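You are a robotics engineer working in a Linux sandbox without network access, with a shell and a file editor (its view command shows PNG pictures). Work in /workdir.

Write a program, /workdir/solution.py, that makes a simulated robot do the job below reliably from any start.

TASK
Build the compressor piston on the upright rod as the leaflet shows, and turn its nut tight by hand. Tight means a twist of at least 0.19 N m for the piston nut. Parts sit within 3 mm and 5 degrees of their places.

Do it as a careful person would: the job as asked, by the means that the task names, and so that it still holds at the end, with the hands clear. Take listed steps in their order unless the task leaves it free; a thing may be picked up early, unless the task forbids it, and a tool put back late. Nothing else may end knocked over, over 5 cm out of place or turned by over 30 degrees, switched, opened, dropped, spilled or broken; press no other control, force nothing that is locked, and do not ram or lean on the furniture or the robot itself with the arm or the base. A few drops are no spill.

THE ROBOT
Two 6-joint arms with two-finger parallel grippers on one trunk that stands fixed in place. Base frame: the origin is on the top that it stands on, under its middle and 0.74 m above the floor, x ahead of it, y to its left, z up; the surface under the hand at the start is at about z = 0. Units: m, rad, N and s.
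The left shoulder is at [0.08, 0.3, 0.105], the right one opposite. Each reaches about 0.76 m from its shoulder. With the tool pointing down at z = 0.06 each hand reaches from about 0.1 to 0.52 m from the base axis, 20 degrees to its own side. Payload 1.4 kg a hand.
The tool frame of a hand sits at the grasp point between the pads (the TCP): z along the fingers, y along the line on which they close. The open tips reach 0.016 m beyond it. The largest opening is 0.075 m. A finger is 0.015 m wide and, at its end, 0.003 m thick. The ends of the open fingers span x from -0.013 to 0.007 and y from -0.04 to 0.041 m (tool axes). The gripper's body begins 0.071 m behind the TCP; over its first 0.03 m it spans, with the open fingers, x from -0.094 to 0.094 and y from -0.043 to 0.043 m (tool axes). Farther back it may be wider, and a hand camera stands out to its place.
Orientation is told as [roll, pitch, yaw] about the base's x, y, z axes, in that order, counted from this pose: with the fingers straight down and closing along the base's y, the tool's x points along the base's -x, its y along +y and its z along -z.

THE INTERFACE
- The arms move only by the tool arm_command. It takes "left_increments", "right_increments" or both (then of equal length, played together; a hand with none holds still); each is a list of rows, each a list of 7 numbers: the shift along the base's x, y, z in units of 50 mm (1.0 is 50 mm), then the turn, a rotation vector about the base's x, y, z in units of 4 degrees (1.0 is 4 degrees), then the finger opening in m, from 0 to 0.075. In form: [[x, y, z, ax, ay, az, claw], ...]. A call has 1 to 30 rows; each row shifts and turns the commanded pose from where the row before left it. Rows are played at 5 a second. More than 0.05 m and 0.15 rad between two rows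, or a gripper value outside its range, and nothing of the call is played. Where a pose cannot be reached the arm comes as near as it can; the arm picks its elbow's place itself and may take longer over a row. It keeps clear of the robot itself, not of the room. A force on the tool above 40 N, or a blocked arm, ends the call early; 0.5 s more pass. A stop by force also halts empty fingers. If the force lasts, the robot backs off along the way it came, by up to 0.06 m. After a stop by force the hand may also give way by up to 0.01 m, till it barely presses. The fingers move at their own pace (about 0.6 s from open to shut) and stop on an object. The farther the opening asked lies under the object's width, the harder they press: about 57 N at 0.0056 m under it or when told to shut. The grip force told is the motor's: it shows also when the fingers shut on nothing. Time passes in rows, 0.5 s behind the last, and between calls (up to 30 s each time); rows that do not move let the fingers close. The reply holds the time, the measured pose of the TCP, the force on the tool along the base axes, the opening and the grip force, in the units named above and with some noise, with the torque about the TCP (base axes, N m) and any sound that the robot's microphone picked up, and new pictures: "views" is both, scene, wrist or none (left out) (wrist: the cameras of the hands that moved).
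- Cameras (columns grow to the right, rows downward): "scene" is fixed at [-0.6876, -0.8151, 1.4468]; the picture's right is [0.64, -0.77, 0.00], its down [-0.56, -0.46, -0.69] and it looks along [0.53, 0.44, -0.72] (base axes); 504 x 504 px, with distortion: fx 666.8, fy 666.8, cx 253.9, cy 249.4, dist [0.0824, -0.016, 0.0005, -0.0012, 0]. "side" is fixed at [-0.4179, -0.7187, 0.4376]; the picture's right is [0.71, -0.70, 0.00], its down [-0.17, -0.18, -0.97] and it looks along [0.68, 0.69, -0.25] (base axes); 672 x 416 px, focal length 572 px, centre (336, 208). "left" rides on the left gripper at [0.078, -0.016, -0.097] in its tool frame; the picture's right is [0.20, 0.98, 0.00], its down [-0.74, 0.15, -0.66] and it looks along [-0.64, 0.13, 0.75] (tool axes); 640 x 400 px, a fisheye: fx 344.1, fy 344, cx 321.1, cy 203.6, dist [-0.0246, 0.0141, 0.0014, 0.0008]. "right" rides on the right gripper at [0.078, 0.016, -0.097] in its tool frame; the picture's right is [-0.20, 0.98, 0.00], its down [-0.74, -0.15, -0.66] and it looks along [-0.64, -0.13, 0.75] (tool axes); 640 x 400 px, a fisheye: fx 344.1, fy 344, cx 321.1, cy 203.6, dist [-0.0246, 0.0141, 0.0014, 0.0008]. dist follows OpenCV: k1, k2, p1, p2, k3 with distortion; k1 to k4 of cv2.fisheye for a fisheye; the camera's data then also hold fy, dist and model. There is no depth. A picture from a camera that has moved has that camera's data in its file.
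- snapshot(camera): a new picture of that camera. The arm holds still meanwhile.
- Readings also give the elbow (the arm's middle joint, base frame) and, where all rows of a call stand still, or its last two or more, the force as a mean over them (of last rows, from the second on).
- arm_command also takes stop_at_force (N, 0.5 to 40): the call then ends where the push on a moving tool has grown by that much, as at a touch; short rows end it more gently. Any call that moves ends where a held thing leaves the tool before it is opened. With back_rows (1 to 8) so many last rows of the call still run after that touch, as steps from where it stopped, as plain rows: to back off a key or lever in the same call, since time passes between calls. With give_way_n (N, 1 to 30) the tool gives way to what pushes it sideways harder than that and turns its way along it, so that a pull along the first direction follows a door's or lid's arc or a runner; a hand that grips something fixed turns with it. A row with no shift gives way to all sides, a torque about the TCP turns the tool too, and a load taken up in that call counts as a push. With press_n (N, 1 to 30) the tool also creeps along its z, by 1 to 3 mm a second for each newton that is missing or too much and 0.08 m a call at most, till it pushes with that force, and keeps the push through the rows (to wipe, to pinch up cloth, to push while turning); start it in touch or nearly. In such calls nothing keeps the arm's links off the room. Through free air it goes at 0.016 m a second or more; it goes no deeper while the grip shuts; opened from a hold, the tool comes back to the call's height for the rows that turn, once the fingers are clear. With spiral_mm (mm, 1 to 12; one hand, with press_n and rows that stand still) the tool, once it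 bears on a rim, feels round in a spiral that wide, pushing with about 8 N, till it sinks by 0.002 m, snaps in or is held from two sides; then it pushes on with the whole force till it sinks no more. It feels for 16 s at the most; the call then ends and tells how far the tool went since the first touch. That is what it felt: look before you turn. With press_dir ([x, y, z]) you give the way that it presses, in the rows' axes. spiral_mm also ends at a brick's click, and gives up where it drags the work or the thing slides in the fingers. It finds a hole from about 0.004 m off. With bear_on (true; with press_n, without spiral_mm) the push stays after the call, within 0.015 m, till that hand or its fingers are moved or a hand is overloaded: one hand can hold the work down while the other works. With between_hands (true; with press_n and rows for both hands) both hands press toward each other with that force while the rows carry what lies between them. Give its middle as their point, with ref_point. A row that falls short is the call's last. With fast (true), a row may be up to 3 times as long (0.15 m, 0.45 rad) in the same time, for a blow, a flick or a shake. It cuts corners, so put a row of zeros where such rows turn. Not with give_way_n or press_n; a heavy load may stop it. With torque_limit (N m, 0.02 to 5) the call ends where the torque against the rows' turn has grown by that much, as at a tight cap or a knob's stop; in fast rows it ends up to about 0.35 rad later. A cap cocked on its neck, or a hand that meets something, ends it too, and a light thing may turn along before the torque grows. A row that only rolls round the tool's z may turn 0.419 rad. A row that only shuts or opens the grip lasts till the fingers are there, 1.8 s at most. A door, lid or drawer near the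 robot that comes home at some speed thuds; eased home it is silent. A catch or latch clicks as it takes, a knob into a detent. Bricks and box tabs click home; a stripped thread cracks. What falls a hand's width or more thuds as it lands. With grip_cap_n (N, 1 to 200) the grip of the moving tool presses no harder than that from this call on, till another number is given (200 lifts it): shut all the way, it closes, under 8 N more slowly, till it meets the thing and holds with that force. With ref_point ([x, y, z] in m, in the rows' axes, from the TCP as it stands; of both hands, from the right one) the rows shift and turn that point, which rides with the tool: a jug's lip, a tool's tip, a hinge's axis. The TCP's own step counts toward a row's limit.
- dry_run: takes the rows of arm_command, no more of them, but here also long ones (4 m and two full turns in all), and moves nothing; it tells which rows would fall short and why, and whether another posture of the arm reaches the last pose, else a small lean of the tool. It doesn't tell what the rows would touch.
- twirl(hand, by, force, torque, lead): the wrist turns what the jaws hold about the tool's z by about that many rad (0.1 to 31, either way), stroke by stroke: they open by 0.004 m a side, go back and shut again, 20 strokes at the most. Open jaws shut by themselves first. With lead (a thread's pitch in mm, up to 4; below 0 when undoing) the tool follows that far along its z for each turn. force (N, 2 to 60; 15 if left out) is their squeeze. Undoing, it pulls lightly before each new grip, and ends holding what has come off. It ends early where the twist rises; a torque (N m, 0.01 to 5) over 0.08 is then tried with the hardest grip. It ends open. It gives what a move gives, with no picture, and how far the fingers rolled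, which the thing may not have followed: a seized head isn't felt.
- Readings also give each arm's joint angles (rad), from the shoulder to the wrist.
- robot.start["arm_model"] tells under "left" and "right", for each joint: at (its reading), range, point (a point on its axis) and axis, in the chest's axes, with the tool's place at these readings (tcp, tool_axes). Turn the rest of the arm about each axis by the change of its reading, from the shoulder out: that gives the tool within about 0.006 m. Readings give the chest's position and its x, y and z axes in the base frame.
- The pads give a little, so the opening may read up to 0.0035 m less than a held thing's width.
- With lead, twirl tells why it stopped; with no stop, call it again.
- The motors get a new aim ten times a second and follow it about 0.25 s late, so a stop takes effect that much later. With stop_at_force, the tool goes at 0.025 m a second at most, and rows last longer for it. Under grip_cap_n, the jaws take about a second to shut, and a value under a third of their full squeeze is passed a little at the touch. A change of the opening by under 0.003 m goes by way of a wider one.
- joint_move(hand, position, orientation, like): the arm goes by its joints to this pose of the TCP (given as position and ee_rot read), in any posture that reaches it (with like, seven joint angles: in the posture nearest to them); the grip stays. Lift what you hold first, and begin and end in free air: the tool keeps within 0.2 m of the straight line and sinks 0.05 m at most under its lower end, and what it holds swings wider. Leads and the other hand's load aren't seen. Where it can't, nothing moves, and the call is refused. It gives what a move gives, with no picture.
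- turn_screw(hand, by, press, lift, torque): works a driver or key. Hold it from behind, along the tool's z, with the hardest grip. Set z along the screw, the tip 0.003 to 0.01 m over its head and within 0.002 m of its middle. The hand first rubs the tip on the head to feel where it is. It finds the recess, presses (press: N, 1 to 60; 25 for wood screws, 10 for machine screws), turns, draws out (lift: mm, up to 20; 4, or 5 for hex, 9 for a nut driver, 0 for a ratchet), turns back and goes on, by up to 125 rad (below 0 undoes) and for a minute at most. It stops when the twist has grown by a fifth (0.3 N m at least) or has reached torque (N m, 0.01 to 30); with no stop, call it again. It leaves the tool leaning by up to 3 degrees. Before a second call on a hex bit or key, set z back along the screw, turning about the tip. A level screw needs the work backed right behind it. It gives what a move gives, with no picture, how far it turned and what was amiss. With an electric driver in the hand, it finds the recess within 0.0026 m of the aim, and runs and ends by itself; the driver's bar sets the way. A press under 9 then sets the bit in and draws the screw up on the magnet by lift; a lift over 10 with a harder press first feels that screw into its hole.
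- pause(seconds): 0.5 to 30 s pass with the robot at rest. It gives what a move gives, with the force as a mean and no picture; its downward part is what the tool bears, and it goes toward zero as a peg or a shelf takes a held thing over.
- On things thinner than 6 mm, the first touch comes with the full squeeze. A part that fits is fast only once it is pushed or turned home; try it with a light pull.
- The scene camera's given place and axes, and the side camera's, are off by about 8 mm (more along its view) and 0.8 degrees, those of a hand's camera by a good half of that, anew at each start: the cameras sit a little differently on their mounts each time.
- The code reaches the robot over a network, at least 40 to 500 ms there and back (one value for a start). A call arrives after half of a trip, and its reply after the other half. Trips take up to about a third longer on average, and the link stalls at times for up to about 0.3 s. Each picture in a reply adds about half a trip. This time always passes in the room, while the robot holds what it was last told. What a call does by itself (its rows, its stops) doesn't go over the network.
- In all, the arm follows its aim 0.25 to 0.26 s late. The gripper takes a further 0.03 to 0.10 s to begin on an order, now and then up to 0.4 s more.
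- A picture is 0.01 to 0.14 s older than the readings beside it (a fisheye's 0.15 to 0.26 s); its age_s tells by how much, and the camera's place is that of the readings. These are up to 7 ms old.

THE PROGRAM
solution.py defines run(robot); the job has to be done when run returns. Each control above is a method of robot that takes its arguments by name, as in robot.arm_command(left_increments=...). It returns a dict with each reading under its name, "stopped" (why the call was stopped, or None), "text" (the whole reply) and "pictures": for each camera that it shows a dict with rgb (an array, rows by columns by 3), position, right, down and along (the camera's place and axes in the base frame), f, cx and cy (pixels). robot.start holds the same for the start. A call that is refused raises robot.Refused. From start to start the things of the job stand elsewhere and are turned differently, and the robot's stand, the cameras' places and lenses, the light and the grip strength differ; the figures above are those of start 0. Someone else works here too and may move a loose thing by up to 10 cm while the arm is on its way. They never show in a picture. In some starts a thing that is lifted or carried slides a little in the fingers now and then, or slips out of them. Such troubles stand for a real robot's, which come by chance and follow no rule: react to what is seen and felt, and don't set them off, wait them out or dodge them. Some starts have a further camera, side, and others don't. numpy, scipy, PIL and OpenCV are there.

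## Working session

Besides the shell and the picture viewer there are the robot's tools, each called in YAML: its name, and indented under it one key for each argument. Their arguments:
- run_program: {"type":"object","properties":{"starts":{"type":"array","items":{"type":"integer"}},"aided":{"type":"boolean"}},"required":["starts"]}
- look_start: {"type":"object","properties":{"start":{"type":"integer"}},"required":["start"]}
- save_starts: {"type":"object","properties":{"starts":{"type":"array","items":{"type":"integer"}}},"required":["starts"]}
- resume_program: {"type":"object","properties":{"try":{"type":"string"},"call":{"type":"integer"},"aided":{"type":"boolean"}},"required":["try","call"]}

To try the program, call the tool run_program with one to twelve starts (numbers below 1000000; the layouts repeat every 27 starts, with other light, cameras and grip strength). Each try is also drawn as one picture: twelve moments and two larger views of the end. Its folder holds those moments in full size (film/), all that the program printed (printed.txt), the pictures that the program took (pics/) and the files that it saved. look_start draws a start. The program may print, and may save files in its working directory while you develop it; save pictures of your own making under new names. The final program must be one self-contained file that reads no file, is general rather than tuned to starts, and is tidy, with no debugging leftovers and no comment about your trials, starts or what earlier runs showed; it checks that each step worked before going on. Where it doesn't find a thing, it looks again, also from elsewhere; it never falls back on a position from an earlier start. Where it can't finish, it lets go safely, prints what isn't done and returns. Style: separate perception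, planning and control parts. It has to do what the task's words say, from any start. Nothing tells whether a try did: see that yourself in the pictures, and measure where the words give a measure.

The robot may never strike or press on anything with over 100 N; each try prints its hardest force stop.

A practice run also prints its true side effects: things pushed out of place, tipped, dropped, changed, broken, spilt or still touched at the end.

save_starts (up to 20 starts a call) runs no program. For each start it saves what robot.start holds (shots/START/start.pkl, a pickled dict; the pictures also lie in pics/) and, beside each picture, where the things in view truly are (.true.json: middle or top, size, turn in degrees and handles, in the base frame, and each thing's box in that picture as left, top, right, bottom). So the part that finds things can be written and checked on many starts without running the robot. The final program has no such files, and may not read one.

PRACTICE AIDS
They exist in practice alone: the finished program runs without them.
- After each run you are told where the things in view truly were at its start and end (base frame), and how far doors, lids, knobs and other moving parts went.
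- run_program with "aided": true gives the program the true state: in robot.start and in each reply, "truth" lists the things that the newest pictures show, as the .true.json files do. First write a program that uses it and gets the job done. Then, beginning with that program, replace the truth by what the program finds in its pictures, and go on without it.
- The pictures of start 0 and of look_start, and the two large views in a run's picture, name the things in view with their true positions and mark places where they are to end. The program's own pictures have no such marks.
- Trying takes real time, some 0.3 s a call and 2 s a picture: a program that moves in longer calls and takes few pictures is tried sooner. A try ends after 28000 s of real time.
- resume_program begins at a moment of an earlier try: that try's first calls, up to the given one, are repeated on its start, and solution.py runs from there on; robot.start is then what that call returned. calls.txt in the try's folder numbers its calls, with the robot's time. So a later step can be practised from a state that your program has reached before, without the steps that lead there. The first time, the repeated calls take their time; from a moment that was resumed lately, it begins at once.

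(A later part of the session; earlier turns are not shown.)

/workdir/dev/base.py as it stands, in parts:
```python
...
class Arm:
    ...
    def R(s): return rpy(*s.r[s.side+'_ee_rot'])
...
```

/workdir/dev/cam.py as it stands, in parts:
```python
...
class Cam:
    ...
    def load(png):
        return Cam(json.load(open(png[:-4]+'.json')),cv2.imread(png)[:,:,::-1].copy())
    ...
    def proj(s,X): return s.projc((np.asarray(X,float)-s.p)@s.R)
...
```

View /workdir/dev/t.png

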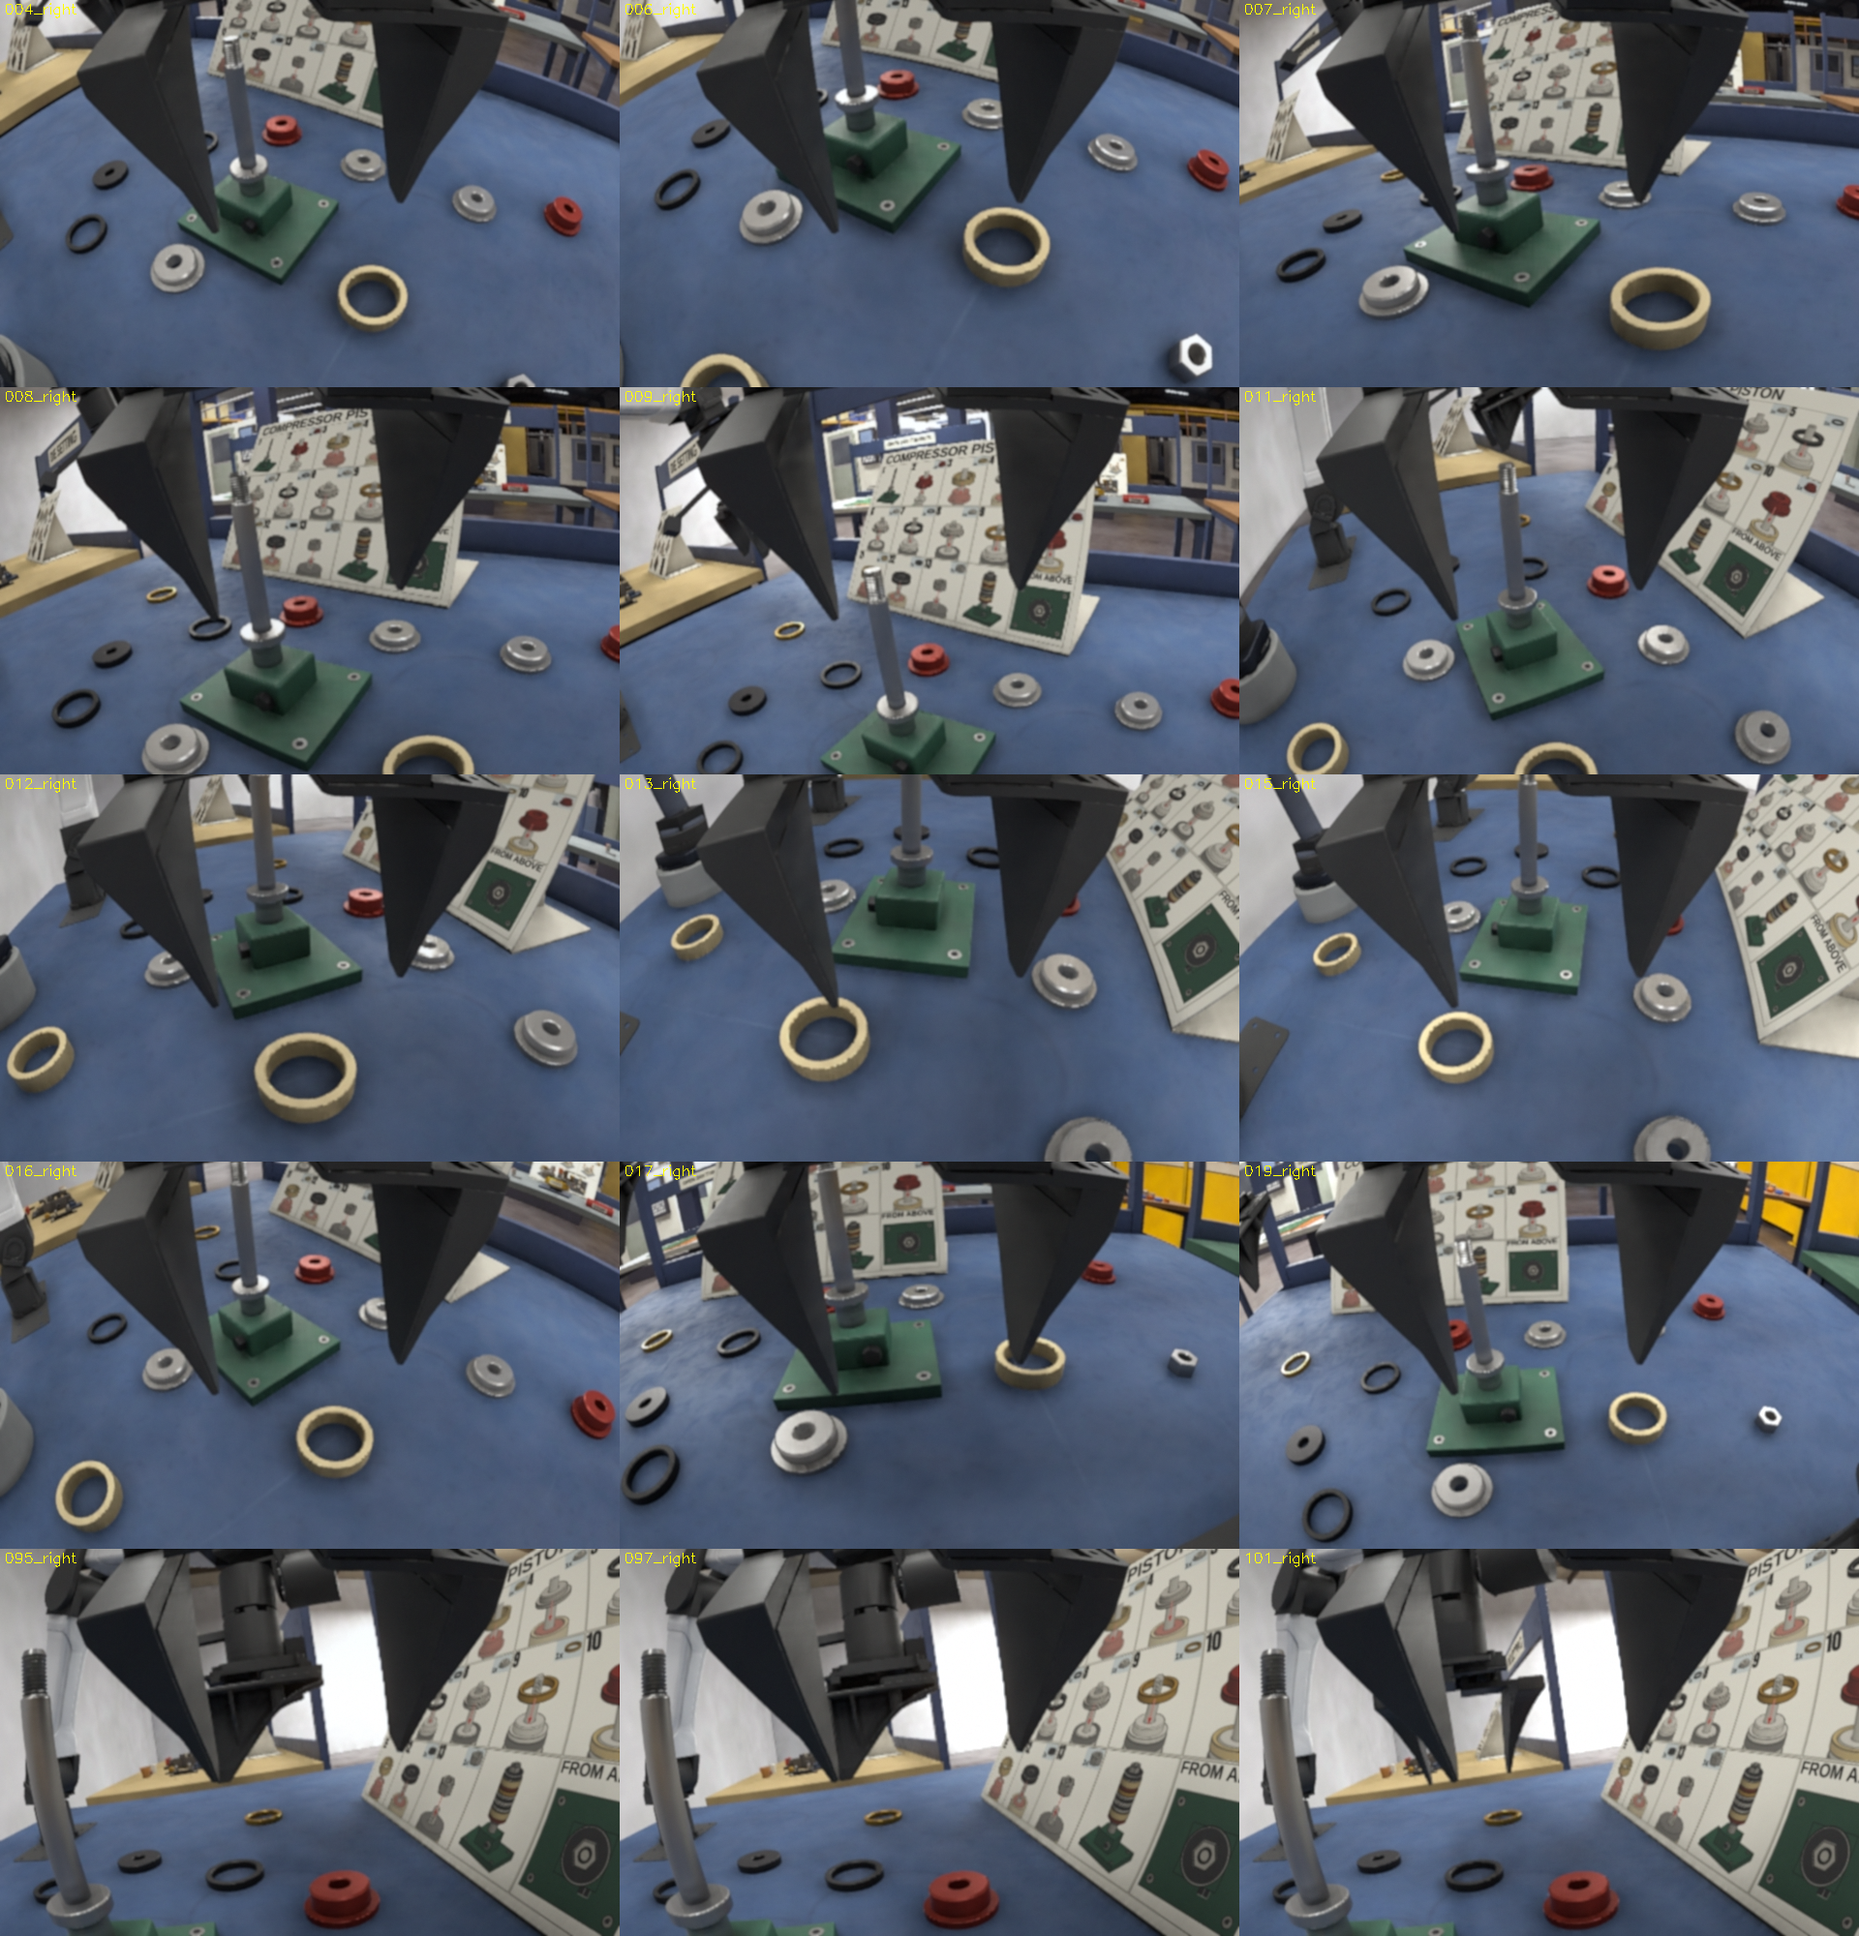

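View /workdir/dev/t2.png

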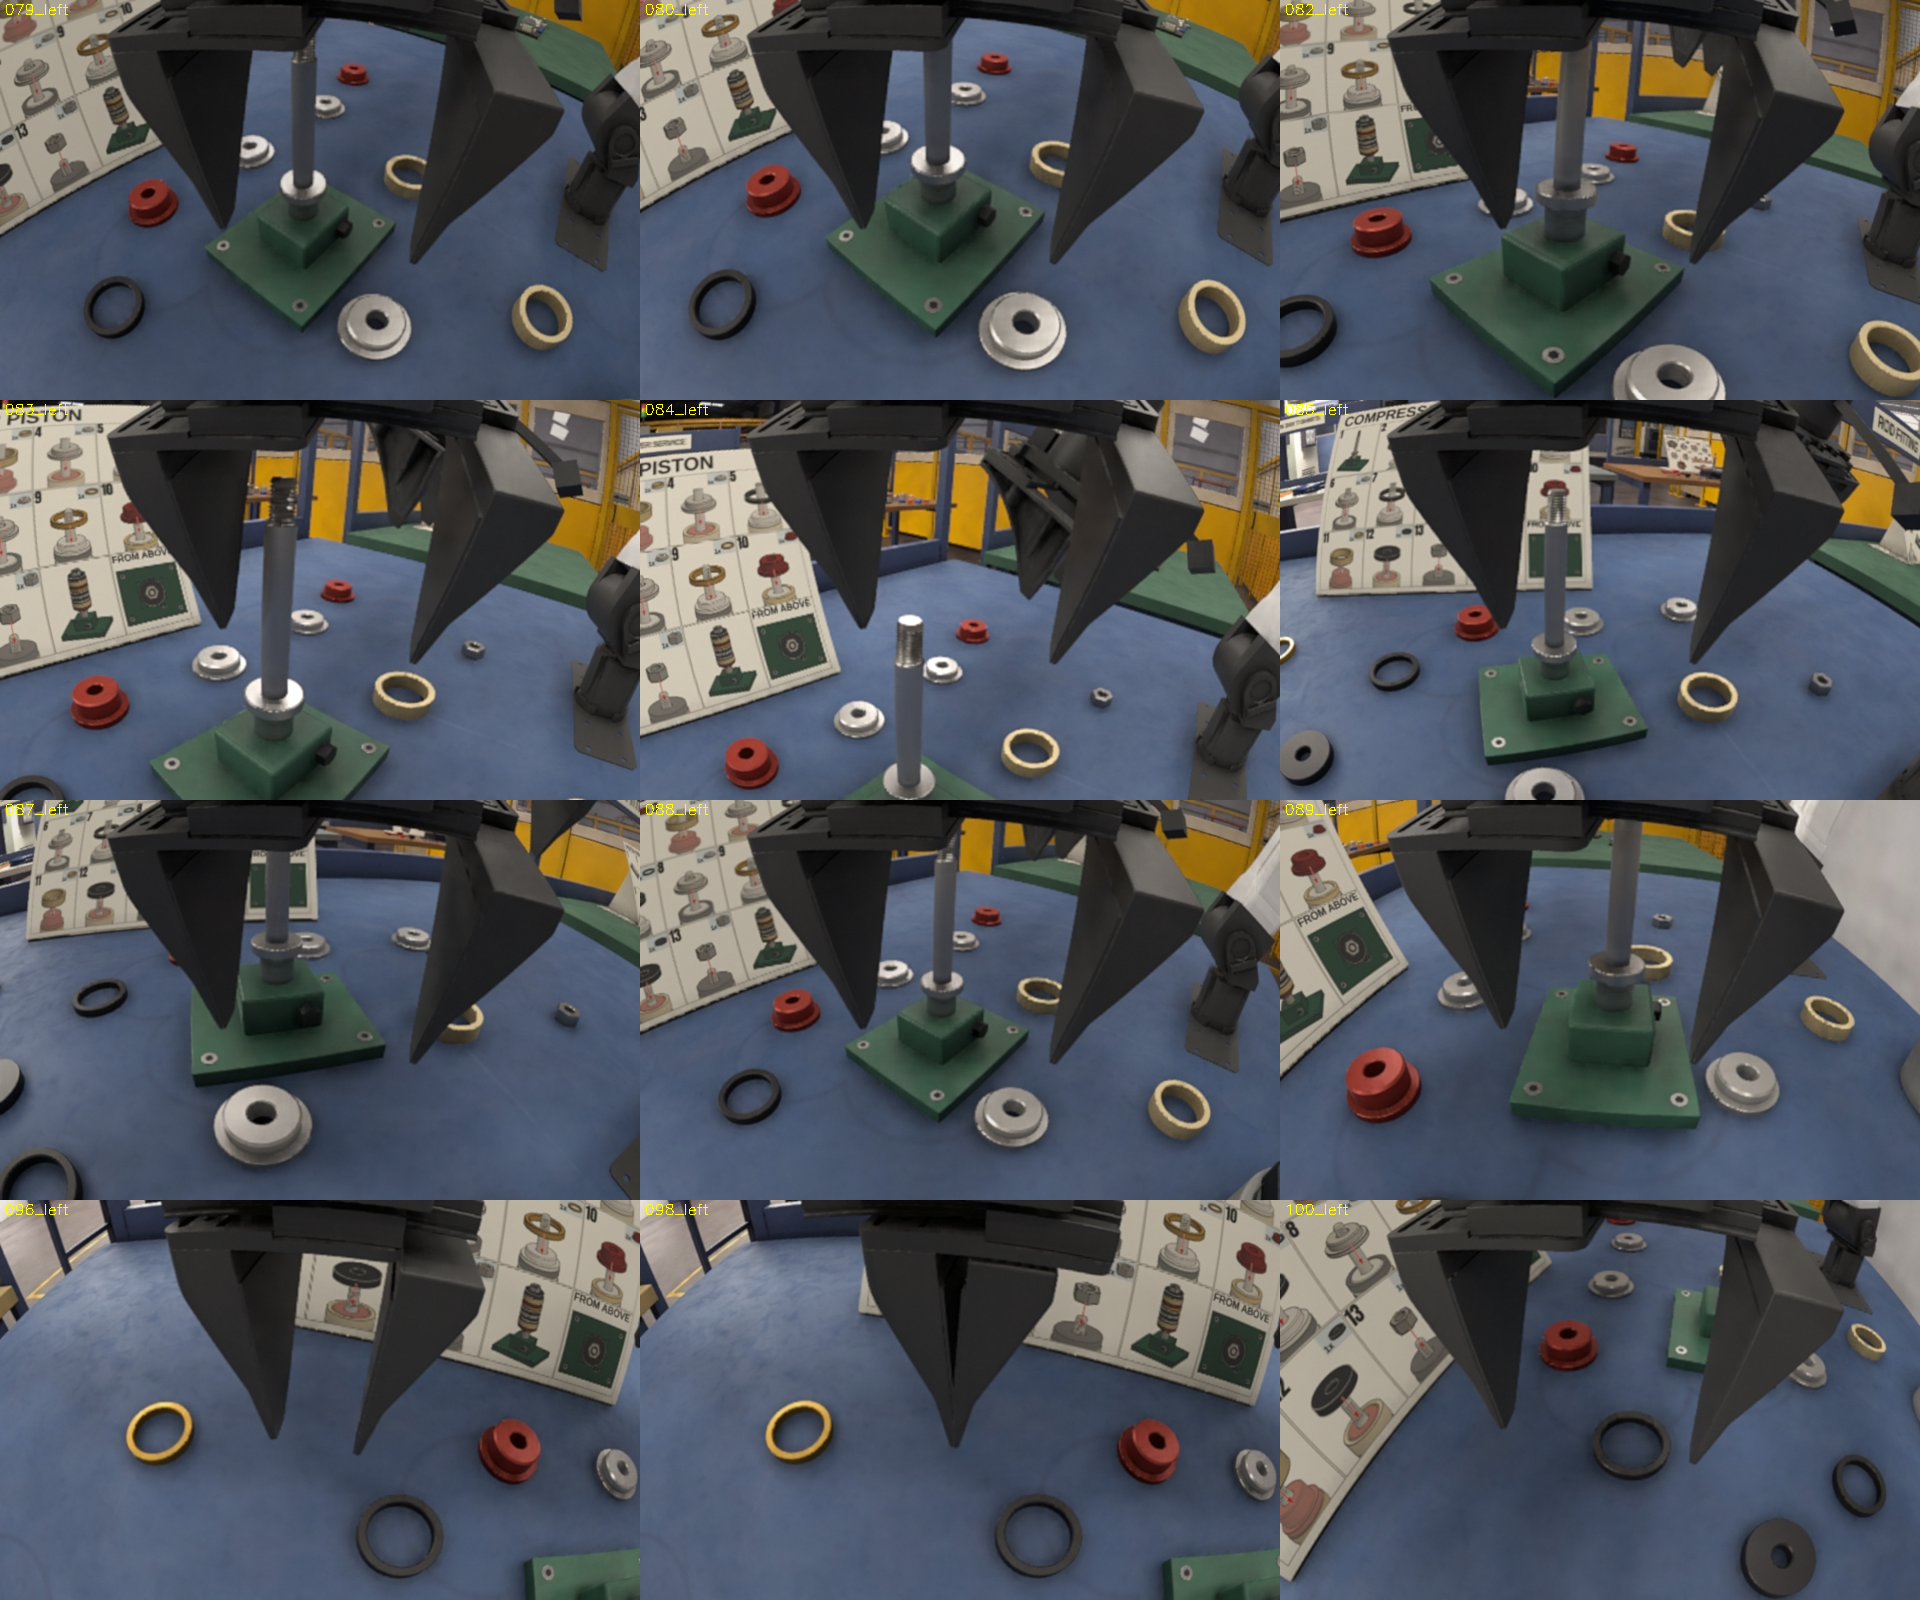

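```bash
cd /workdir; cat > dev/shapes.py <<'E'
import numpy as np,cv2
from scipy.spatial.transform import Rotation as Rot
from cam import Cam
EPS=0.00025
def _slab(P,D,z0,z1):
    dz=np.where(np.abs(D[:,2])<1e-9,1e-9,D[:,2]); a=(z0+EPS-P[:,2])/dz; b=(z1-EPS-P[:,2])/dz
    return np.maximum(np.minimum(a,b),0),np.minimum(np.maximum(a,b),1)
class Tube:
    def __init__(s,r,z0,z1,bore=0.,at=(0,0),rims=(1,1),sides=True): s.r,s.z0,s.z1,s.bore,s.at,s.rims,s.sides=r,z0,z1,bore,np.array([*at,0.]),rims,sides
    def hides(s,P,eye):
        D=eye-P; P=P-s.at; t0,t1=_slab(P,D,s.z0,s.z1)
        rad=lambda t:np.hypot(P[:,0]+t*D[:,0],P[:,1]+t*D[:,1])
        tm=np.clip(-(P[:,0]*D[:,0]+P[:,1]*D[:,1])/(D[:,0]**2+D[:,1]**2+1e-12),t0,t1)
        return (t1>t0)&(rad(tm)<s.r-EPS)&(np.maximum(rad(t0),rad(t1))>s.bore+EPS*(s.bore>0))
    def edges(s,eye,step,n=None):
        P=[];T=[]
        for r in (s.r,s.bore):
            if r<=0: continue
            k=max(10,int(round(2*np.pi*r/step))) if n is None else n
            a=np.arange(k)*2*np.pi/k
            for z,on in zip((s.z0,s.z1),s.rims):
                if on: P.append(np.c_[r*np.cos(a),r*np.sin(a),np.full(k,z)]); T.append(np.c_[-np.sin(a),np.cos(a),0*a])
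        e=eye-s.at; d=np.hypot(e[0],e[1])
        if d>s.r and s.sides:
            k=max(1,int(round((s.z1-s.z0)/step))) if n is None else n//3
            z=s.z0+(np.arange(k)+.5)/k*(s.z1-s.z0)
            for sg in (1,-1):
                a=np.arctan2(e[1],e[0])+sg*np.arccos(s.r/d)
                P.append(np.c_[np.full(k,s.r*np.cos(a)),np.full(k,s.r*np.sin(a)),z]); T.append(np.tile([0,0,1.],(k,1)))
        return np.vstack(P)+s.at,np.vstack(T)
class Prism:
    def __init__(s,poly,z0,z1): s.poly,s.z0,s.z1=np.array(poly,float),z0,z1
    def hides(s,P,eye):
        D=eye-P; t0,t1=_slab(P,D,s.z0,s.z1)
        for a,b in zip(s.poly,np.roll(s.poly,-1,0)):
            n=np.array([b[1]-a[1],a[0]-b[0]]); n/=np.linalg.norm(n)
            h=(P[:,:2]-a)@n+EPS; d=D[:,:2]@n; t=-h/np.where(np.abs(d)<1e-12,1e-12,d)
            t0=np.where(d<0,np.maximum(t0,t),t0); t1=np.where(d>=0,np.minimum(t1,t),t1)
        return t1>t0
    def edges(s,eye,step,n=None):
        P=[];T=[]
        for a,b in zip(s.poly,np.roll(s.poly,-1,0)):
            for u,v in (([*a,s.z0],[*b,s.z0]),([*a,s.z1],[*b,s.z1]),([*a,s.z0],[*a,s.z1])):
                u=np.array(u);v=np.array(v); L=np.linalg.norm(v-u); k=max(1,int(round(L/step))) if n is None else (n//2 if u[2]==v[2] else 3)
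                P.append(u+np.outer((np.arange(k)+.5)/k,v-u)); T.append(np.tile((v-u)/L,(k,1)))
        return np.vstack(P),np.vstack(T)
def rect(hx,hy,cx=0,cy=0): return [(cx+hx,cy+hy),(cx-hx,cy+hy),(cx-hx,cy-hy),(cx+hx,cy-hy)]
def hexa(af): a=np.arange(6)*np.pi/3; return np.c_[np.cos(a),np.sin(a)]*af/np.sqrt(3)
def outline(solids,eye,step,n=None):
    E=[s.edges(eye,step,n) for s in solids]; P=np.vstack([e[0] for e in E]); T=np.vstack([e[1] for e in E])
    return P,T
def hidden(solids,P,eye):
    h=np.zeros(len(P),bool)
    for s in solids: h|=s.hides(P,eye)
    return h
def feat(rgb): return np.sqrt(rgb.astype(np.float32)/255+0.02)
def samp(img,uv):
    uv=uv.astype(np.float32); return cv2.remap(img,uv[...,0],uv[...,1],cv2.INTER_LINEAR,borderMode=cv2.BORDER_REPLICATE)
def find_edges(F,uv,n,rng):
    k=np.arange(-rng-1.5,rng+1.6,0.5); t=np.c_[-n[:,1],n[:,0]]
    pr=sum(samp(F,uv[:,None]+k[None,:,None]*n[:,None]+o*t[:,None]) for o in (-1,0,1))/3
    g=np.linalg.norm(pr[:,4:]-pr[:,:-4],axis=-1)/2; k=k[2:-2]
    pk=(g[:,1:-1]>=g[:,:-2])&(g[:,1:-1]>=g[:,2:])
    sc=g[:,1:-1]*pk*np.exp(-.5*(k[1:-1]/(0.6*rng))**2); i=sc.argmax(1)+1; r=np.arange(len(uv))
    a,b,c=g[r,i-1],g[r,i],g[r,i+1]
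    off=k[i]+0.5*np.clip(0.5*(a-c)/np.minimum(a-2*b+c,-1e-9),-.5,.5)
    return off,b*(sc.max(1)>0)
def finger_mask(rgb_shape,side,w=0.075):
    m=np.zeros(rgb_shape[:2],np.uint8)
    if side=='left': polys=[[(100,0),(105,50),(125,100),(215,235),(232,235),(242,210),(258,58),(310,55),(325,28),(440,40),(432,130),(404,268),(420,270),(565,130),(568,105),(520,30),(520,0)]]
    else: polys=[[(125,0),(120,30),(76,65),(78,90),(218,245),(232,243),(205,130),(190,18),(315,12),(330,28),(385,30),(398,190),(406,215),(422,212),(510,75),(532,20),(532,0)]]
    for p in polys: cv2.fillPoly(m,[np.array(p,np.int32)],1)
    return cv2.dilate(m,np.ones((7,7),np.uint8))[::-1,::-1].copy()
E
cat > dev/ba0.py <<'E'
import sys,pickle; sys.path.insert(0,'dev')
from shapes import *
from scipy.optimize import least_squares
np.set_printoptions(precision=4,suppress=True,linewidth=200)
D=dict(Rf=.025,hf=.005,Rh=.02,bore=.0084,Ht=.02,Hs=.0133,hfs=.005,Rr=.026,rr=.0205,Hb=.014,Hr=.008,He=.009,bore_e=.0084)
def shape(name,D):
    if name=='tall carrier': return [Tube(D['Rf'],0,D['hf'],D['bore'],),Tube(D['Rh'],D['hf'],D['Ht'],D['bore'])]
    if name=='short carrier': return [Tube(D['Rf'],0,D['hfs'],D['bore']),Tube(D['Rh'],D['hfs'],D['Hs'],D['bore'])]
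    if name=='rider band': return [Tube(D['Rr'],0,D['Hb'],D['rr'])]
    if name in('sealing ring','breaker ring'): return [Tube(D['Rr'],0,D['Hr'],D['rr'])]
    if name=='end plate': return [Tube(D['Rf'],0,D['He'],D['bore_e'])]
if __name__=='__main__':
  L=pickle.load(open('runs/004_start0/log.pkl','rb'))
  truth=[t for t in L[0]['truth'] if shape(t['name'],D)]
  out=[]
  for i,r in enumerate(L):
    for side in ('left','right'):
        if side not in r.get('pictures',{}): continue
        c=Cam(r['pictures'][side]); rgb=c.rgb.astype(np.float32); fm=finger_mask(rgb.shape,side)
        fg=np.clip((np.log((rgb[...,0]+5)/(rgb[...,2]+5))+0.40)/0.25,0,1).astype(np.float32); fg[fm>0]=0.2
        fg=cv2.GaussianBlur(fg,(0,0),2)
        a=np.arange(16)*np.pi/8; ring=np.c_[np.cos(a),np.sin(a),0*a]
        Pin=np.vstack([np.array(t['centre'])+ring*0.022 for t in truth]); Pout=np.vstack([np.array(t['centre'])+ring*0.04 for t in truth])
        R_0,p_0=c.R.copy(),c.p.copy(); best=(-1e9,)
        g=np.radians(np.arange(-7,7.1,1))
        for rv in np.stack(np.meshgrid(g,g,g[::2]),-1).reshape(-1,3):
            c.R=R_0@Rot.from_rotvec(rv).as_matrix()
            u=c.proj(Pin); v=c.proj(Pout); ok=(u>0).all(1)&(u<[640,400]).all(1)&(v>0).all(1)&(v<[640,400]).all(1)
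            if not ok.any(): continue
            sc=(samp(fg,u[None,ok])-samp(fg,v[None,ok])).sum()
            if sc>best[0]: best=(sc,rv)
        x=np.r_[0,0,0,best[1]]; F=feat(c.rgb)
        def setp(x): c.p=p_0+x[:3]; c.R=R_0@Rot.from_rotvec(x[3:]).as_matrix()
        for rng in (8,8,6,4,3,2,2):
            setp(x); P=[];T=[]
            for t in truth:
                o=np.array([*t['centre'][:2],0]); S=shape(t['name'],D); p,tt=outline(S,c.p-o,0.004); v=~hidden(S,p,c.p-o); P.append(p[v]+o); T.append(tt[v])
            P=np.vstack(P);T=np.vstack(T); uv=c.proj(P); ok=(uv>3).all(1)&(uv<[636,396]).all(1); P,T,uv=P[ok],T[ok],uv[ok]
            ok=fm[uv[:,1].astype(int),uv[:,0].astype(int)]==0; P,T,uv=P[ok],T[ok],uv[ok]
            t=c.proj(P+1e-4*T)-uv; t/=np.linalg.norm(t,axis=1)[:,None]; n=np.c_[t[:,1],-t[:,0]]
            off,g_=find_edges(F,uv,n,rng); w=np.sqrt(np.clip(g_/0.04,0,1)); tgt=uv+off[:,None]*n
            def res(x): setp(x); return np.r_[w*((c.proj(P)-tgt)*n).sum(1),x[:3]/0.01]
            x=least_squares(res,x,loss='cauchy',f_scale=rng/4,x_scale=[1e-3]*3+[3e-3]*3).x
        e=res(x)[:-3]
        print(i,side,len(P),'med',np.median(np.abs(e)).round(2),'dp',(x[:3]*1000).round(1),'drot',np.degrees(R_0@x[3:]).round(2))
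        out.append((i,side,c.p.copy(),c.R.copy(),np.median(np.abs(e))))
  pickle.dump(out,open('dev/poses004.pkl','wb'))
E
python3 dev/ba0.py
```

```text
0 left 237 med 0.34 dp [0.6 4.6 3.2] drot [-1.48 -0.82 -2.32]
0 right 394 med 0.52 dp [-5.2  3.2 -4.7] drot [ 0.11 -1.34 -1.03]
4 right 935 med 0.57 dp [-12.6   6.   -6.5] drot [ 0.58 -1.63 -1.51]
5 right 895 med 0.63 dp [-12.    4.8  -7.4] drot [ 0.58 -1.68 -1.53]
6 right 804 med 0.72 dp [-9.8  5.1 -6.5] drot [ 1.02 -1.22 -1.33]
7 right 911 med 0.64 dp [-8.7  5.5 -5.2] drot [ 0.87 -0.95 -1.1 ]
8 right 820 med 0.53 dp [-8.   5.2 -4.4] drot [ 0.92 -0.82 -1.04]
9 right 962 med 0.44 dp [-10.8   2.   -4.9] drot [ 0.6  -1.82 -1.28]
10 right 809 med 0.46 dp [-11.2   1.3  -5.6] drot [ 0.55 -1.99 -1.39]
11 right 713 med 0.46 dp [-9.1 -4.1 -4.6] drot [ 1.14 -2.16 -1.56]
12 right 772 med 0.41 dp [-8.7 -2.8 -4.3] drot [ 1.08 -2.2  -1.24]
13 right 1028 med 0.56 dp [-12.4   2.6  -7. ] drot [ 0.67 -2.02 -1.58]
14 right 829 med 0.66 dp [-8.5  7.5 -7.4] drot [ 1.02 -0.92 -1.5 ]
15 right 953 med 0.54 dp [-11.3   9.9  -7. ] drot [ 0.78 -1.07 -1.27]
67 left 852 med 0.47 dp [ 1.9  0.3 -2.6] drot [-0.59 -0.04 -2.44]
68 left 809 med 0.48 dp [ 2.7  1.1 -2. ] drot [-0.52 -0.01 -2.56]
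69 left 641 med 0.5 dp [ 2.7  3.  -1.6] drot [ 0.13 -0.93 -2.96]
70 left 619 med 0.56 dp [ 0.2  0.5 -2.4] drot [ 0.34 -1.42 -2.56]
71 left 598 med 0.43 dp [-2.2 -1.6 -2.8] drot [ 0.45 -1.64 -2.42]
72 left 665 med 0.47 dp [-1.9  4.2 -4.1] drot [ 0.55 -0.5  -2.66]
73 left 535 med 0.54 dp [-0.7  4.  -3.2] drot [ 0.29 -0.23 -2.71]
74 left 847 med 0.49 dp [ 1.5  0.9 -1.7] drot [-0.21 -0.52 -2.9 ]
75 left 506 med 0.47 dp [ 4.  -3.1 -1.3] drot [-0.69 -0.47 -2.82]
79 right 519 med 0.57 dp [-10.6  -2.1  -4.1] drot [ 0.72 -1.26 -1.64]
80 left 465 med 0.5 dp [-2.1  6.7  0.7] drot [-1.81 -0.94 -2.57]
81 right 519 med 0.57 dp [-11.   -2.3  -4. ] drot [ 0.74 -1.35 -1.68]
82 left 468 med 0.46 dp [-2.3  6.7  0.8] drot [-1.82 -0.97 -2.69]
83 left 803 med 0.48 dp [ 2.6 -1.2 -1.5] drot [-1.44 -0.03 -2.02]
84 right 519 med 0.57 dp [-10.5  -2.2  -4.1] drot [ 0.74 -1.27 -1.59]
```

```bash
cd /workdir; cat > dev/t1.py <<'E'
import sys,pickle; sys.path.insert(0,'dev')
from shapes import *
np.set_printoptions(precision=4,suppress=True,linewidth=200)
L=pickle.load(open('runs/004_start0/log.pkl','rb')); PS={(i,s):(p,R) for i,s,p,R,e in pickle.load(open('dev/poses004.pkl','rb'))}
c=Cam(L[72]['pictures']['left']); c.p,c.R=PS[72,'left']
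un=lambda x,y:np.array([639-(x-1280),399-(y-400)],float)
S=np.array([c.onz(un(*q),0.010) for q in [(1490,673),(1498,742),(1630,721),(1598,661)]]); print(S,S.mean(0),np.linalg.norm(S-np.roll(S,1,0),axis=1))
C=np.array([c.onz(un(*q),0.010) for q in [(1479,665),(1487,755),(1645,728)]]); print(C,np.linalg.norm(C-np.roll(C,1,0),axis=1))
o=S.mean(0)
for q in [(1557,493),(1556,523),(1554,646),(1555,672)]:
    d=c.ray(un(*q)); t=((o-c.p)[:2]@d[:2])/(d[:2]@d[:2]); print(q,c.p+t*d)
for q in [(1519,660),(1526,690),(1594,685)]: print(c.onz(un(*q),0.035)-o)
E
python3 dev/t1.py
```

```text
[[ 0.3273 -0.0001  0.01  ]
 [ 0.2479 -0.0004  0.01  ]
 [ 0.2475 -0.1     0.01  ]
 [ 0.3263 -0.0996  0.01  ]] [ 0.2873 -0.05    0.01  ] [0.0995 0.0794 0.0997 0.0788]
[[ 0.3404  0.0095  0.01  ]
 [ 0.2371  0.0085  0.01  ]
 [ 0.2374 -0.1082  0.01  ]] [0.1564 0.1033 0.1168]
(1557, 493) [ 0.2873 -0.0501  0.1697]
(1556, 523) [ 0.2873 -0.0501  0.151 ]
(1554, 646) [ 0.2873 -0.0501  0.061 ]
(1555, 672) [ 0.2871 -0.0507  0.0366]
[0.022  0.0244 0.025 ]
[-0.0146  0.0238  0.025 ]
[-0.0192 -0.026   0.025 ]
```

```bash
cd /workdir; cat > dev/ba1.py <<'E'
import sys,pickle; sys.path.insert(0,'dev')
from shapes import *
from ba0 import D,shape as shape0
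np.set_printoptions(precision=4,suppress=True,linewidth=200)
D=dict(D,px=.05,py=.06,pz=.01,bx=.02,by=.025,bz=.035,bo=0.,boss=.011,cR=.016,c0=.054,c1=.06,rodR=.008,sh=.149,thR=.0068,top=.169,sx=.04,sy=.05,sR=.0045,sz=.0105,fx=.2873,fy=-.05,fyaw=0.,nAF=.024,nH=.013,nB=.007,nyaw=np.radians(5),Rr2=.026,rr2=.0205)
def shape(name,D):
    if name=='piston nut':
        return [Prism(hexa(D['nAF'])@Rot.from_euler('z',D['nyaw']).as_matrix()[:2,:2].T,0,D['nH']),Tube(D['nB'],D['nH']-1e-4,D['nH'],rims=(0,1),sides=False)]
    if name=='rider band': return [Tube(D['Rr2'],0,D['Hb'],D['rr2'])]
    if name=='fix':
        Rz=Rot.from_euler('z',D['fyaw']).as_matrix()[:2,:2]
        S=[Prism(np.array(rect(D['px'],D['py']))@Rz.T,0,D['pz']),Prism(np.array(rect(D['bx'],D['by'],D['bo']))@Rz.T,D['pz'],D['bz']),Tube(D['boss'],D['bz'],D['c0'],rims=(1,0)),Tube(D['cR'],D['c0'],D['c1']),Tube(D['rodR'],D['c1'],D['sh']),Tube(D['thR'],D['sh'],D['top'],rims=(0,1))]
        return S+[Tube(D['sR'],D['pz'],D['sz'],at=Rz@q,rims=(0,1),sides=False) for q in np.array(rect(D['sx'],D['sy']))]
    return shape0(name,D)
L=pickle.load(open('runs/004_start0/log.pkl','rb')); PS=pickle.load(open('dev/poses004.pkl','rb'))
truth=[t for t in L[0]['truth'] if t['name']!='leaflet']
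for i,t in enumerate(truth): D[f'x{i}'],D[f'y{i}']=t['centre'][:2]
D0=dict(D); keys=list(D)
def bodies(D): return [(shape(t['name'],D),np.array([D[f'x{i}'],D[f'y{i}'],0])) for i,t in enumerate(truth)]+[(shape('fix',D),np.array([D['fx'],D['fy'],0]))]
def pts(B,eye):
    E=[outline(S,eye-o,0,n=36) for S,o in B]
    return np.vstack([e[0]+o for e,(S,o) in zip(E,B)]),np.vstack([e[1] for e in E])
cams=[]
for i,s,p,R,e in PS:
    if i in (80,82,81,84): continue
    c=Cam(L[i]['pictures'][s]); c.p,c.R=p,R; c.F=feat(c.rgb); c.fm=finger_mask(c.rgb.shape,s); c.i=i;c.side=s; cams.append(c)
for rng in (5,4,3,2,2,2):
    B=bodies(D); Bs=[bodies(dict(D,**{k:D[k]+1e-5})) for k in keys]; nk=len(keys)
    H=np.zeros((nk+6*len(cams),)*2); b=np.zeros(len(H)); es=[]
    for j,c in enumerate(cams):
        P,T=pts(B,c.p); uv=c.proj(P); ok=(uv>3).all(1)&(uv<[636,396]).all(1)
        for S,o in B: ok&=~hidden(S,P-o,c.p-o)
        ok[ok]=c.fm[uv[ok,1].astype(int),uv[ok,0].astype(int)]==0
        P,T,uv=P[ok],T[ok],uv[ok]
        t=c.proj(P+1e-4*T)-uv; t/=np.linalg.norm(t,axis=1)[:,None]; n=np.c_[t[:,1],-t[:,0]]
        off,g=find_edges(c.F,uv,n,rng); w=np.clip(g/0.04,0,1)/(1+(off/(rng/4))**2)*np.clip(0.15/np.linalg.norm(P-c.p,axis=1),0,1)**2
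        G=np.stack([((c.proj(P+1e-5*e)-uv)*n).sum(1)/1e-5 for e in np.eye(3)],1)
        J=np.c_[np.stack([((pts(Bk,c.p)[0][ok]-P)*G).sum(1)/1e-5 for Bk in Bs],1),-G,-np.cross(P-c.p,G)]
        idx=np.r_[np.arange(nk),nk+6*j+np.arange(6)]
        H[np.ix_(idx,idx)]+=J.T@(J*w[:,None]); b[idx]+=J.T@(w*off); es.append(np.median(np.abs(off))); c.uv=uv
    for k,key in enumerate(keys):
        sg=0.0001 if key[0] in 'xy' else (0.1 if 'yaw' in key else 0.003); H[k,k]+=1/sg**2; b[k]+=(D0[key]-D[key])/sg**2
    x=np.linalg.solve(H,b)
    for k,key in enumerate(keys): D[key]+=x[k]
    for j,c in enumerate(cams): d=x[nk+6*j:nk+6*j+6]; c.p=c.p+d[:3]; c.R=Rot.from_rotvec(d[3:]).as_matrix()@c.R
    print(rng,np.mean(es))
print({k:round(float(v)*1000,2) for k,v in D.items()})
pickle.dump([(c.i,c.side,c.p,c.R,0) for c in cams],open('dev/poses004b.pkl','wb'))
ims=[]
for c in cams:
    if c.i in (69,79):
        im=cv2.resize(c.rgb[:,:,::-1],None,fx=3,fy=3,interpolation=cv2.INTER_CUBIC)
        for u in c.uv: cv2.circle(im,tuple(np.round((u+.5)*3-.5).astype(int)),1,(0,255,255),-1)
        im=im[::-1,::-1]; ims.append(im[:,400:1400] if c.i==69 else im[:,:500])
cv2.imwrite('dev/t.png',np.hstack(ims))
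E
time python3 dev/ba1.py
```

```text
5 0.9268504378106445
4 0.6266191356815398
3 0.5302430141717196
2 0.4930819544219412
2 0.48432583096902815
2 0.4736365920957178
{'Rf': 25.19, 'hf': 4.51, 'Rh': 19.95, 'bore': 7.0, 'Ht': 18.43, 'Hs': 11.56, 'hfs': 3.49, 'Rr': 25.99, 'rr': 20.28, 'Hb': 12.98, 'Hr': 6.15, 'He': 7.21, 'bore_e': 7.12, 'px': 50.17, 'py': 59.99, 'pz': 10.58, 'bx': 22.3, 'by': 24.57, 'bz': 36.24, 'bo': 0.54, 'boss': 10.54, 'cR': 15.58, 'c0': 53.94, 'c1': 58.71, 'rodR': 7.02, 'sh': 148.73, 'thR': 6.02, 'top': 168.59, 'sx': 39.31, 'sy': 49.63, 'sR': 4.02, 'sz': 10.55, 'fx': 285.32, 'fy': -49.75, 'fyaw': -0.07, 'nAF': 23.49, 'nH': 11.88, 'nB': 6.39, 'nyaw': 95.64, 'Rr2': 26.08, 'rr2': 20.16, 'x0': 418.08, 'y0': 12.02, 'x1': 256.07, 'y1': -178.16, 'x2': 199.76, 'y2': -24.0, 'x3': 167.93, 'y3': 98.06, 'x4': 406.09, 'y4': -104.97, 'x5': 349.08, 'y5': 95.92, 'x6': 407.83, 'y6': -234.82, 'x7': 394.0, 'y7': 266.99, 'x8': 439.97, 'y8': -346.08, 'x9': 88.99, 'y9': -103.08, 'x10': 244.1, 'y10': 160.0, 'x11': 225.12, 'y11': -310.89}
real	1m47.038s
user	2m1.442s
sys	0m1.106s
```

View /workdir/dev/t.png

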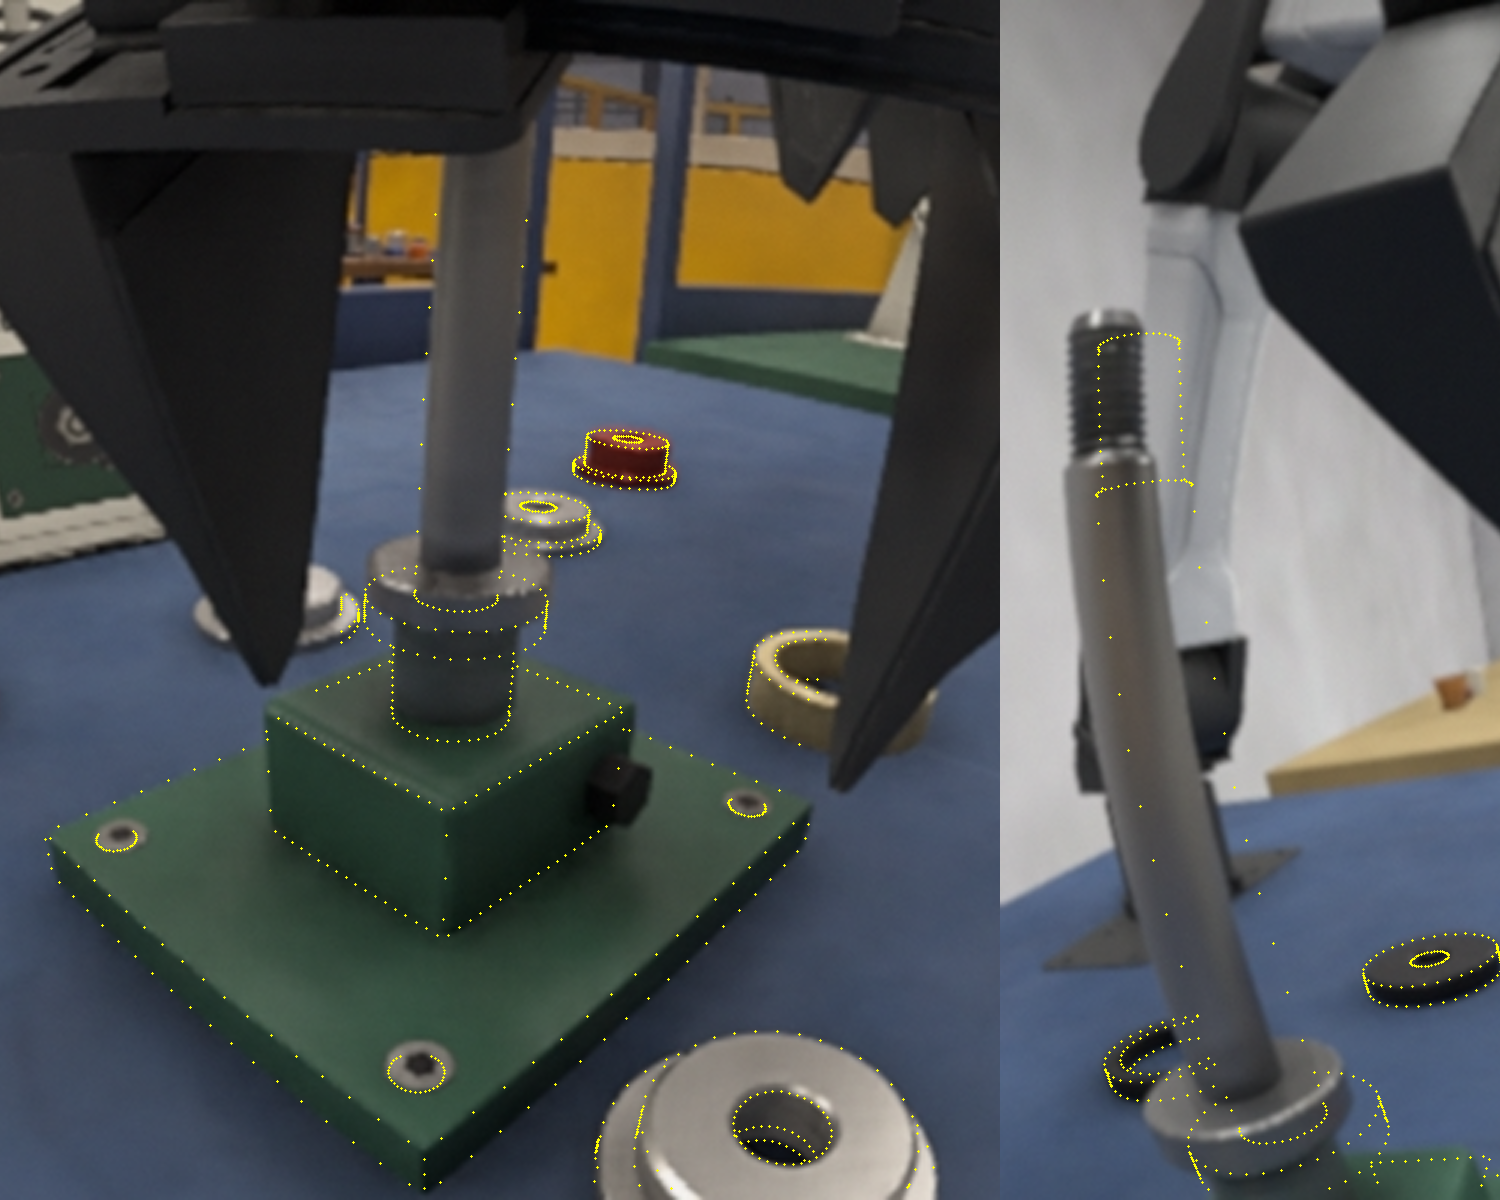

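```bash
cd /workdir; python3 - <<'E'
s=open('dev/ba1.py').read()
s=s.replace("px=.05,py=.06,pz=.01,bx=.02,by=.025,bz=.035,bo=0.,boss=.011,cR=.016,c0=.054,c1=.06,rodR=.008,sh=.149,thR=.0068,top=.169,sx=.04,sy=.05,sR=.0045,sz=.0105,fx=.2873","px=.05,py=.06,pz=.012,bx=.022,by=.025,bz=.039,bo=0.,boss=.0105,cR=.016,c0=.058,c1=.064,rodR=.007,sh=.153,thR=.006,top=.173,sx=.04,sy=.05,sR=.005,sz=.0125,fx=.285,bore=.0072,bore_e=.0072")
s=s.replace("(pts(Bk,c.p)[0][ok]-P)","(dp(Bk,k,c.p,E0)[ok]-P)").replace("for Bk in Bs]","for k,Bk in enumerate(Bs)]")
s=s.replace("        P,T=pts(B,c.p);","        E0=[outline(S,c.p-o,0,n=36)[0]+o for S,o in B]\n        P,T=pts(B,c.p);")
s=s.replace("cams=[]\n","""def dp(Bk,k,eye,E0):
    return np.vstack([outline(S,eye-o,0,n=36)[0]+o if CH[k][j] else E0[j] for j,(S,o) in enumerate(Bk)])
eye0=np.array([1.,1,1]); B=bodies(D)
CH=[[not np.allclose(outline(S,eye0-o,0,n=36)[0]+o,outline(S0,eye0-o0,0,n=36)[0]+o0,atol=1e-7,rtol=0) for (S,o),(S0,o0) in zip(bodies(dict(D,**{k:D[k]+1e-4})),B)] for k in keys]
cams=[]
""")
s=s.replace("(5,4,3,2,2,2)","(8,8,6,5,4,3,2,2,2)")
s=s.replace("sg=0.0001 if key[0] in 'xy' else","sg=0.0001 if key[0] in 'xy' else 1e-6 if (rng>4 and key in ('Ht','Hs','Hb','Hr','He')) else")
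open('dev/ba1.py','w').write(s)
E
time python3 dev/ba1.py | cut -c1-700
```

```text
8 0.8553855195501819
8 0.7453876855969429
6 0.6800090190023184
5 0.6223378624022007
4 0.5699966632388532
3 0.45028464831993914
2 0.42048725444823504
2 0.4139183422923088
2 0.4087471914663911
{'Rf': 25.13, 'hf': 0.09, 'Rh': 19.82, 'bore': 6.88, 'Ht': 18.43, 'Hs': 11.6, 'hfs': 3.06, 'Rr': 25.98, 'rr': 20.29, 'Hb': 12.95, 'Hr': 6.16, 'He': 7.25, 'bore_e': 7.08, 'px': 49.94, 'py': 60.05, 'pz': 10.71, 'bx': 22.96, 'by': 25.36, 'bz': 37.93, 'bo': 0.23, 'boss': 10.59, 'cR': 15.6, 'c0': 58.67, 'c1': 64.93, 'rodR': 6.74, 'sh': 151.09, 'thR': 5.3, 'top': 171.28, 'sx': 40.27, 'sy': 50.28, 'sR': 3.42, 'sz': 11.47, 'fx': 285.03, 'fy': -49.84, 'fyaw': 0.75, 'nAF': 23.44, 'nH': 12.09, 'nB': 6.34, 'nyaw': 98.11, 'Rr2': 26.07, 'rr2': 20.15, 'x0': 418.08, 'y0': 12.04, 'x1': 256.1, 'y1': -178.2, 'x2': 199.77, 'y2': -24.0, 'x3': 167.92, 'y3': 98.07, 'x4': 406.09, 'y4': -104.93, 'x5': 349.1, 'y5': 9
real	0m42.080s
user	1m4.593s
sys	0m0.567s
```

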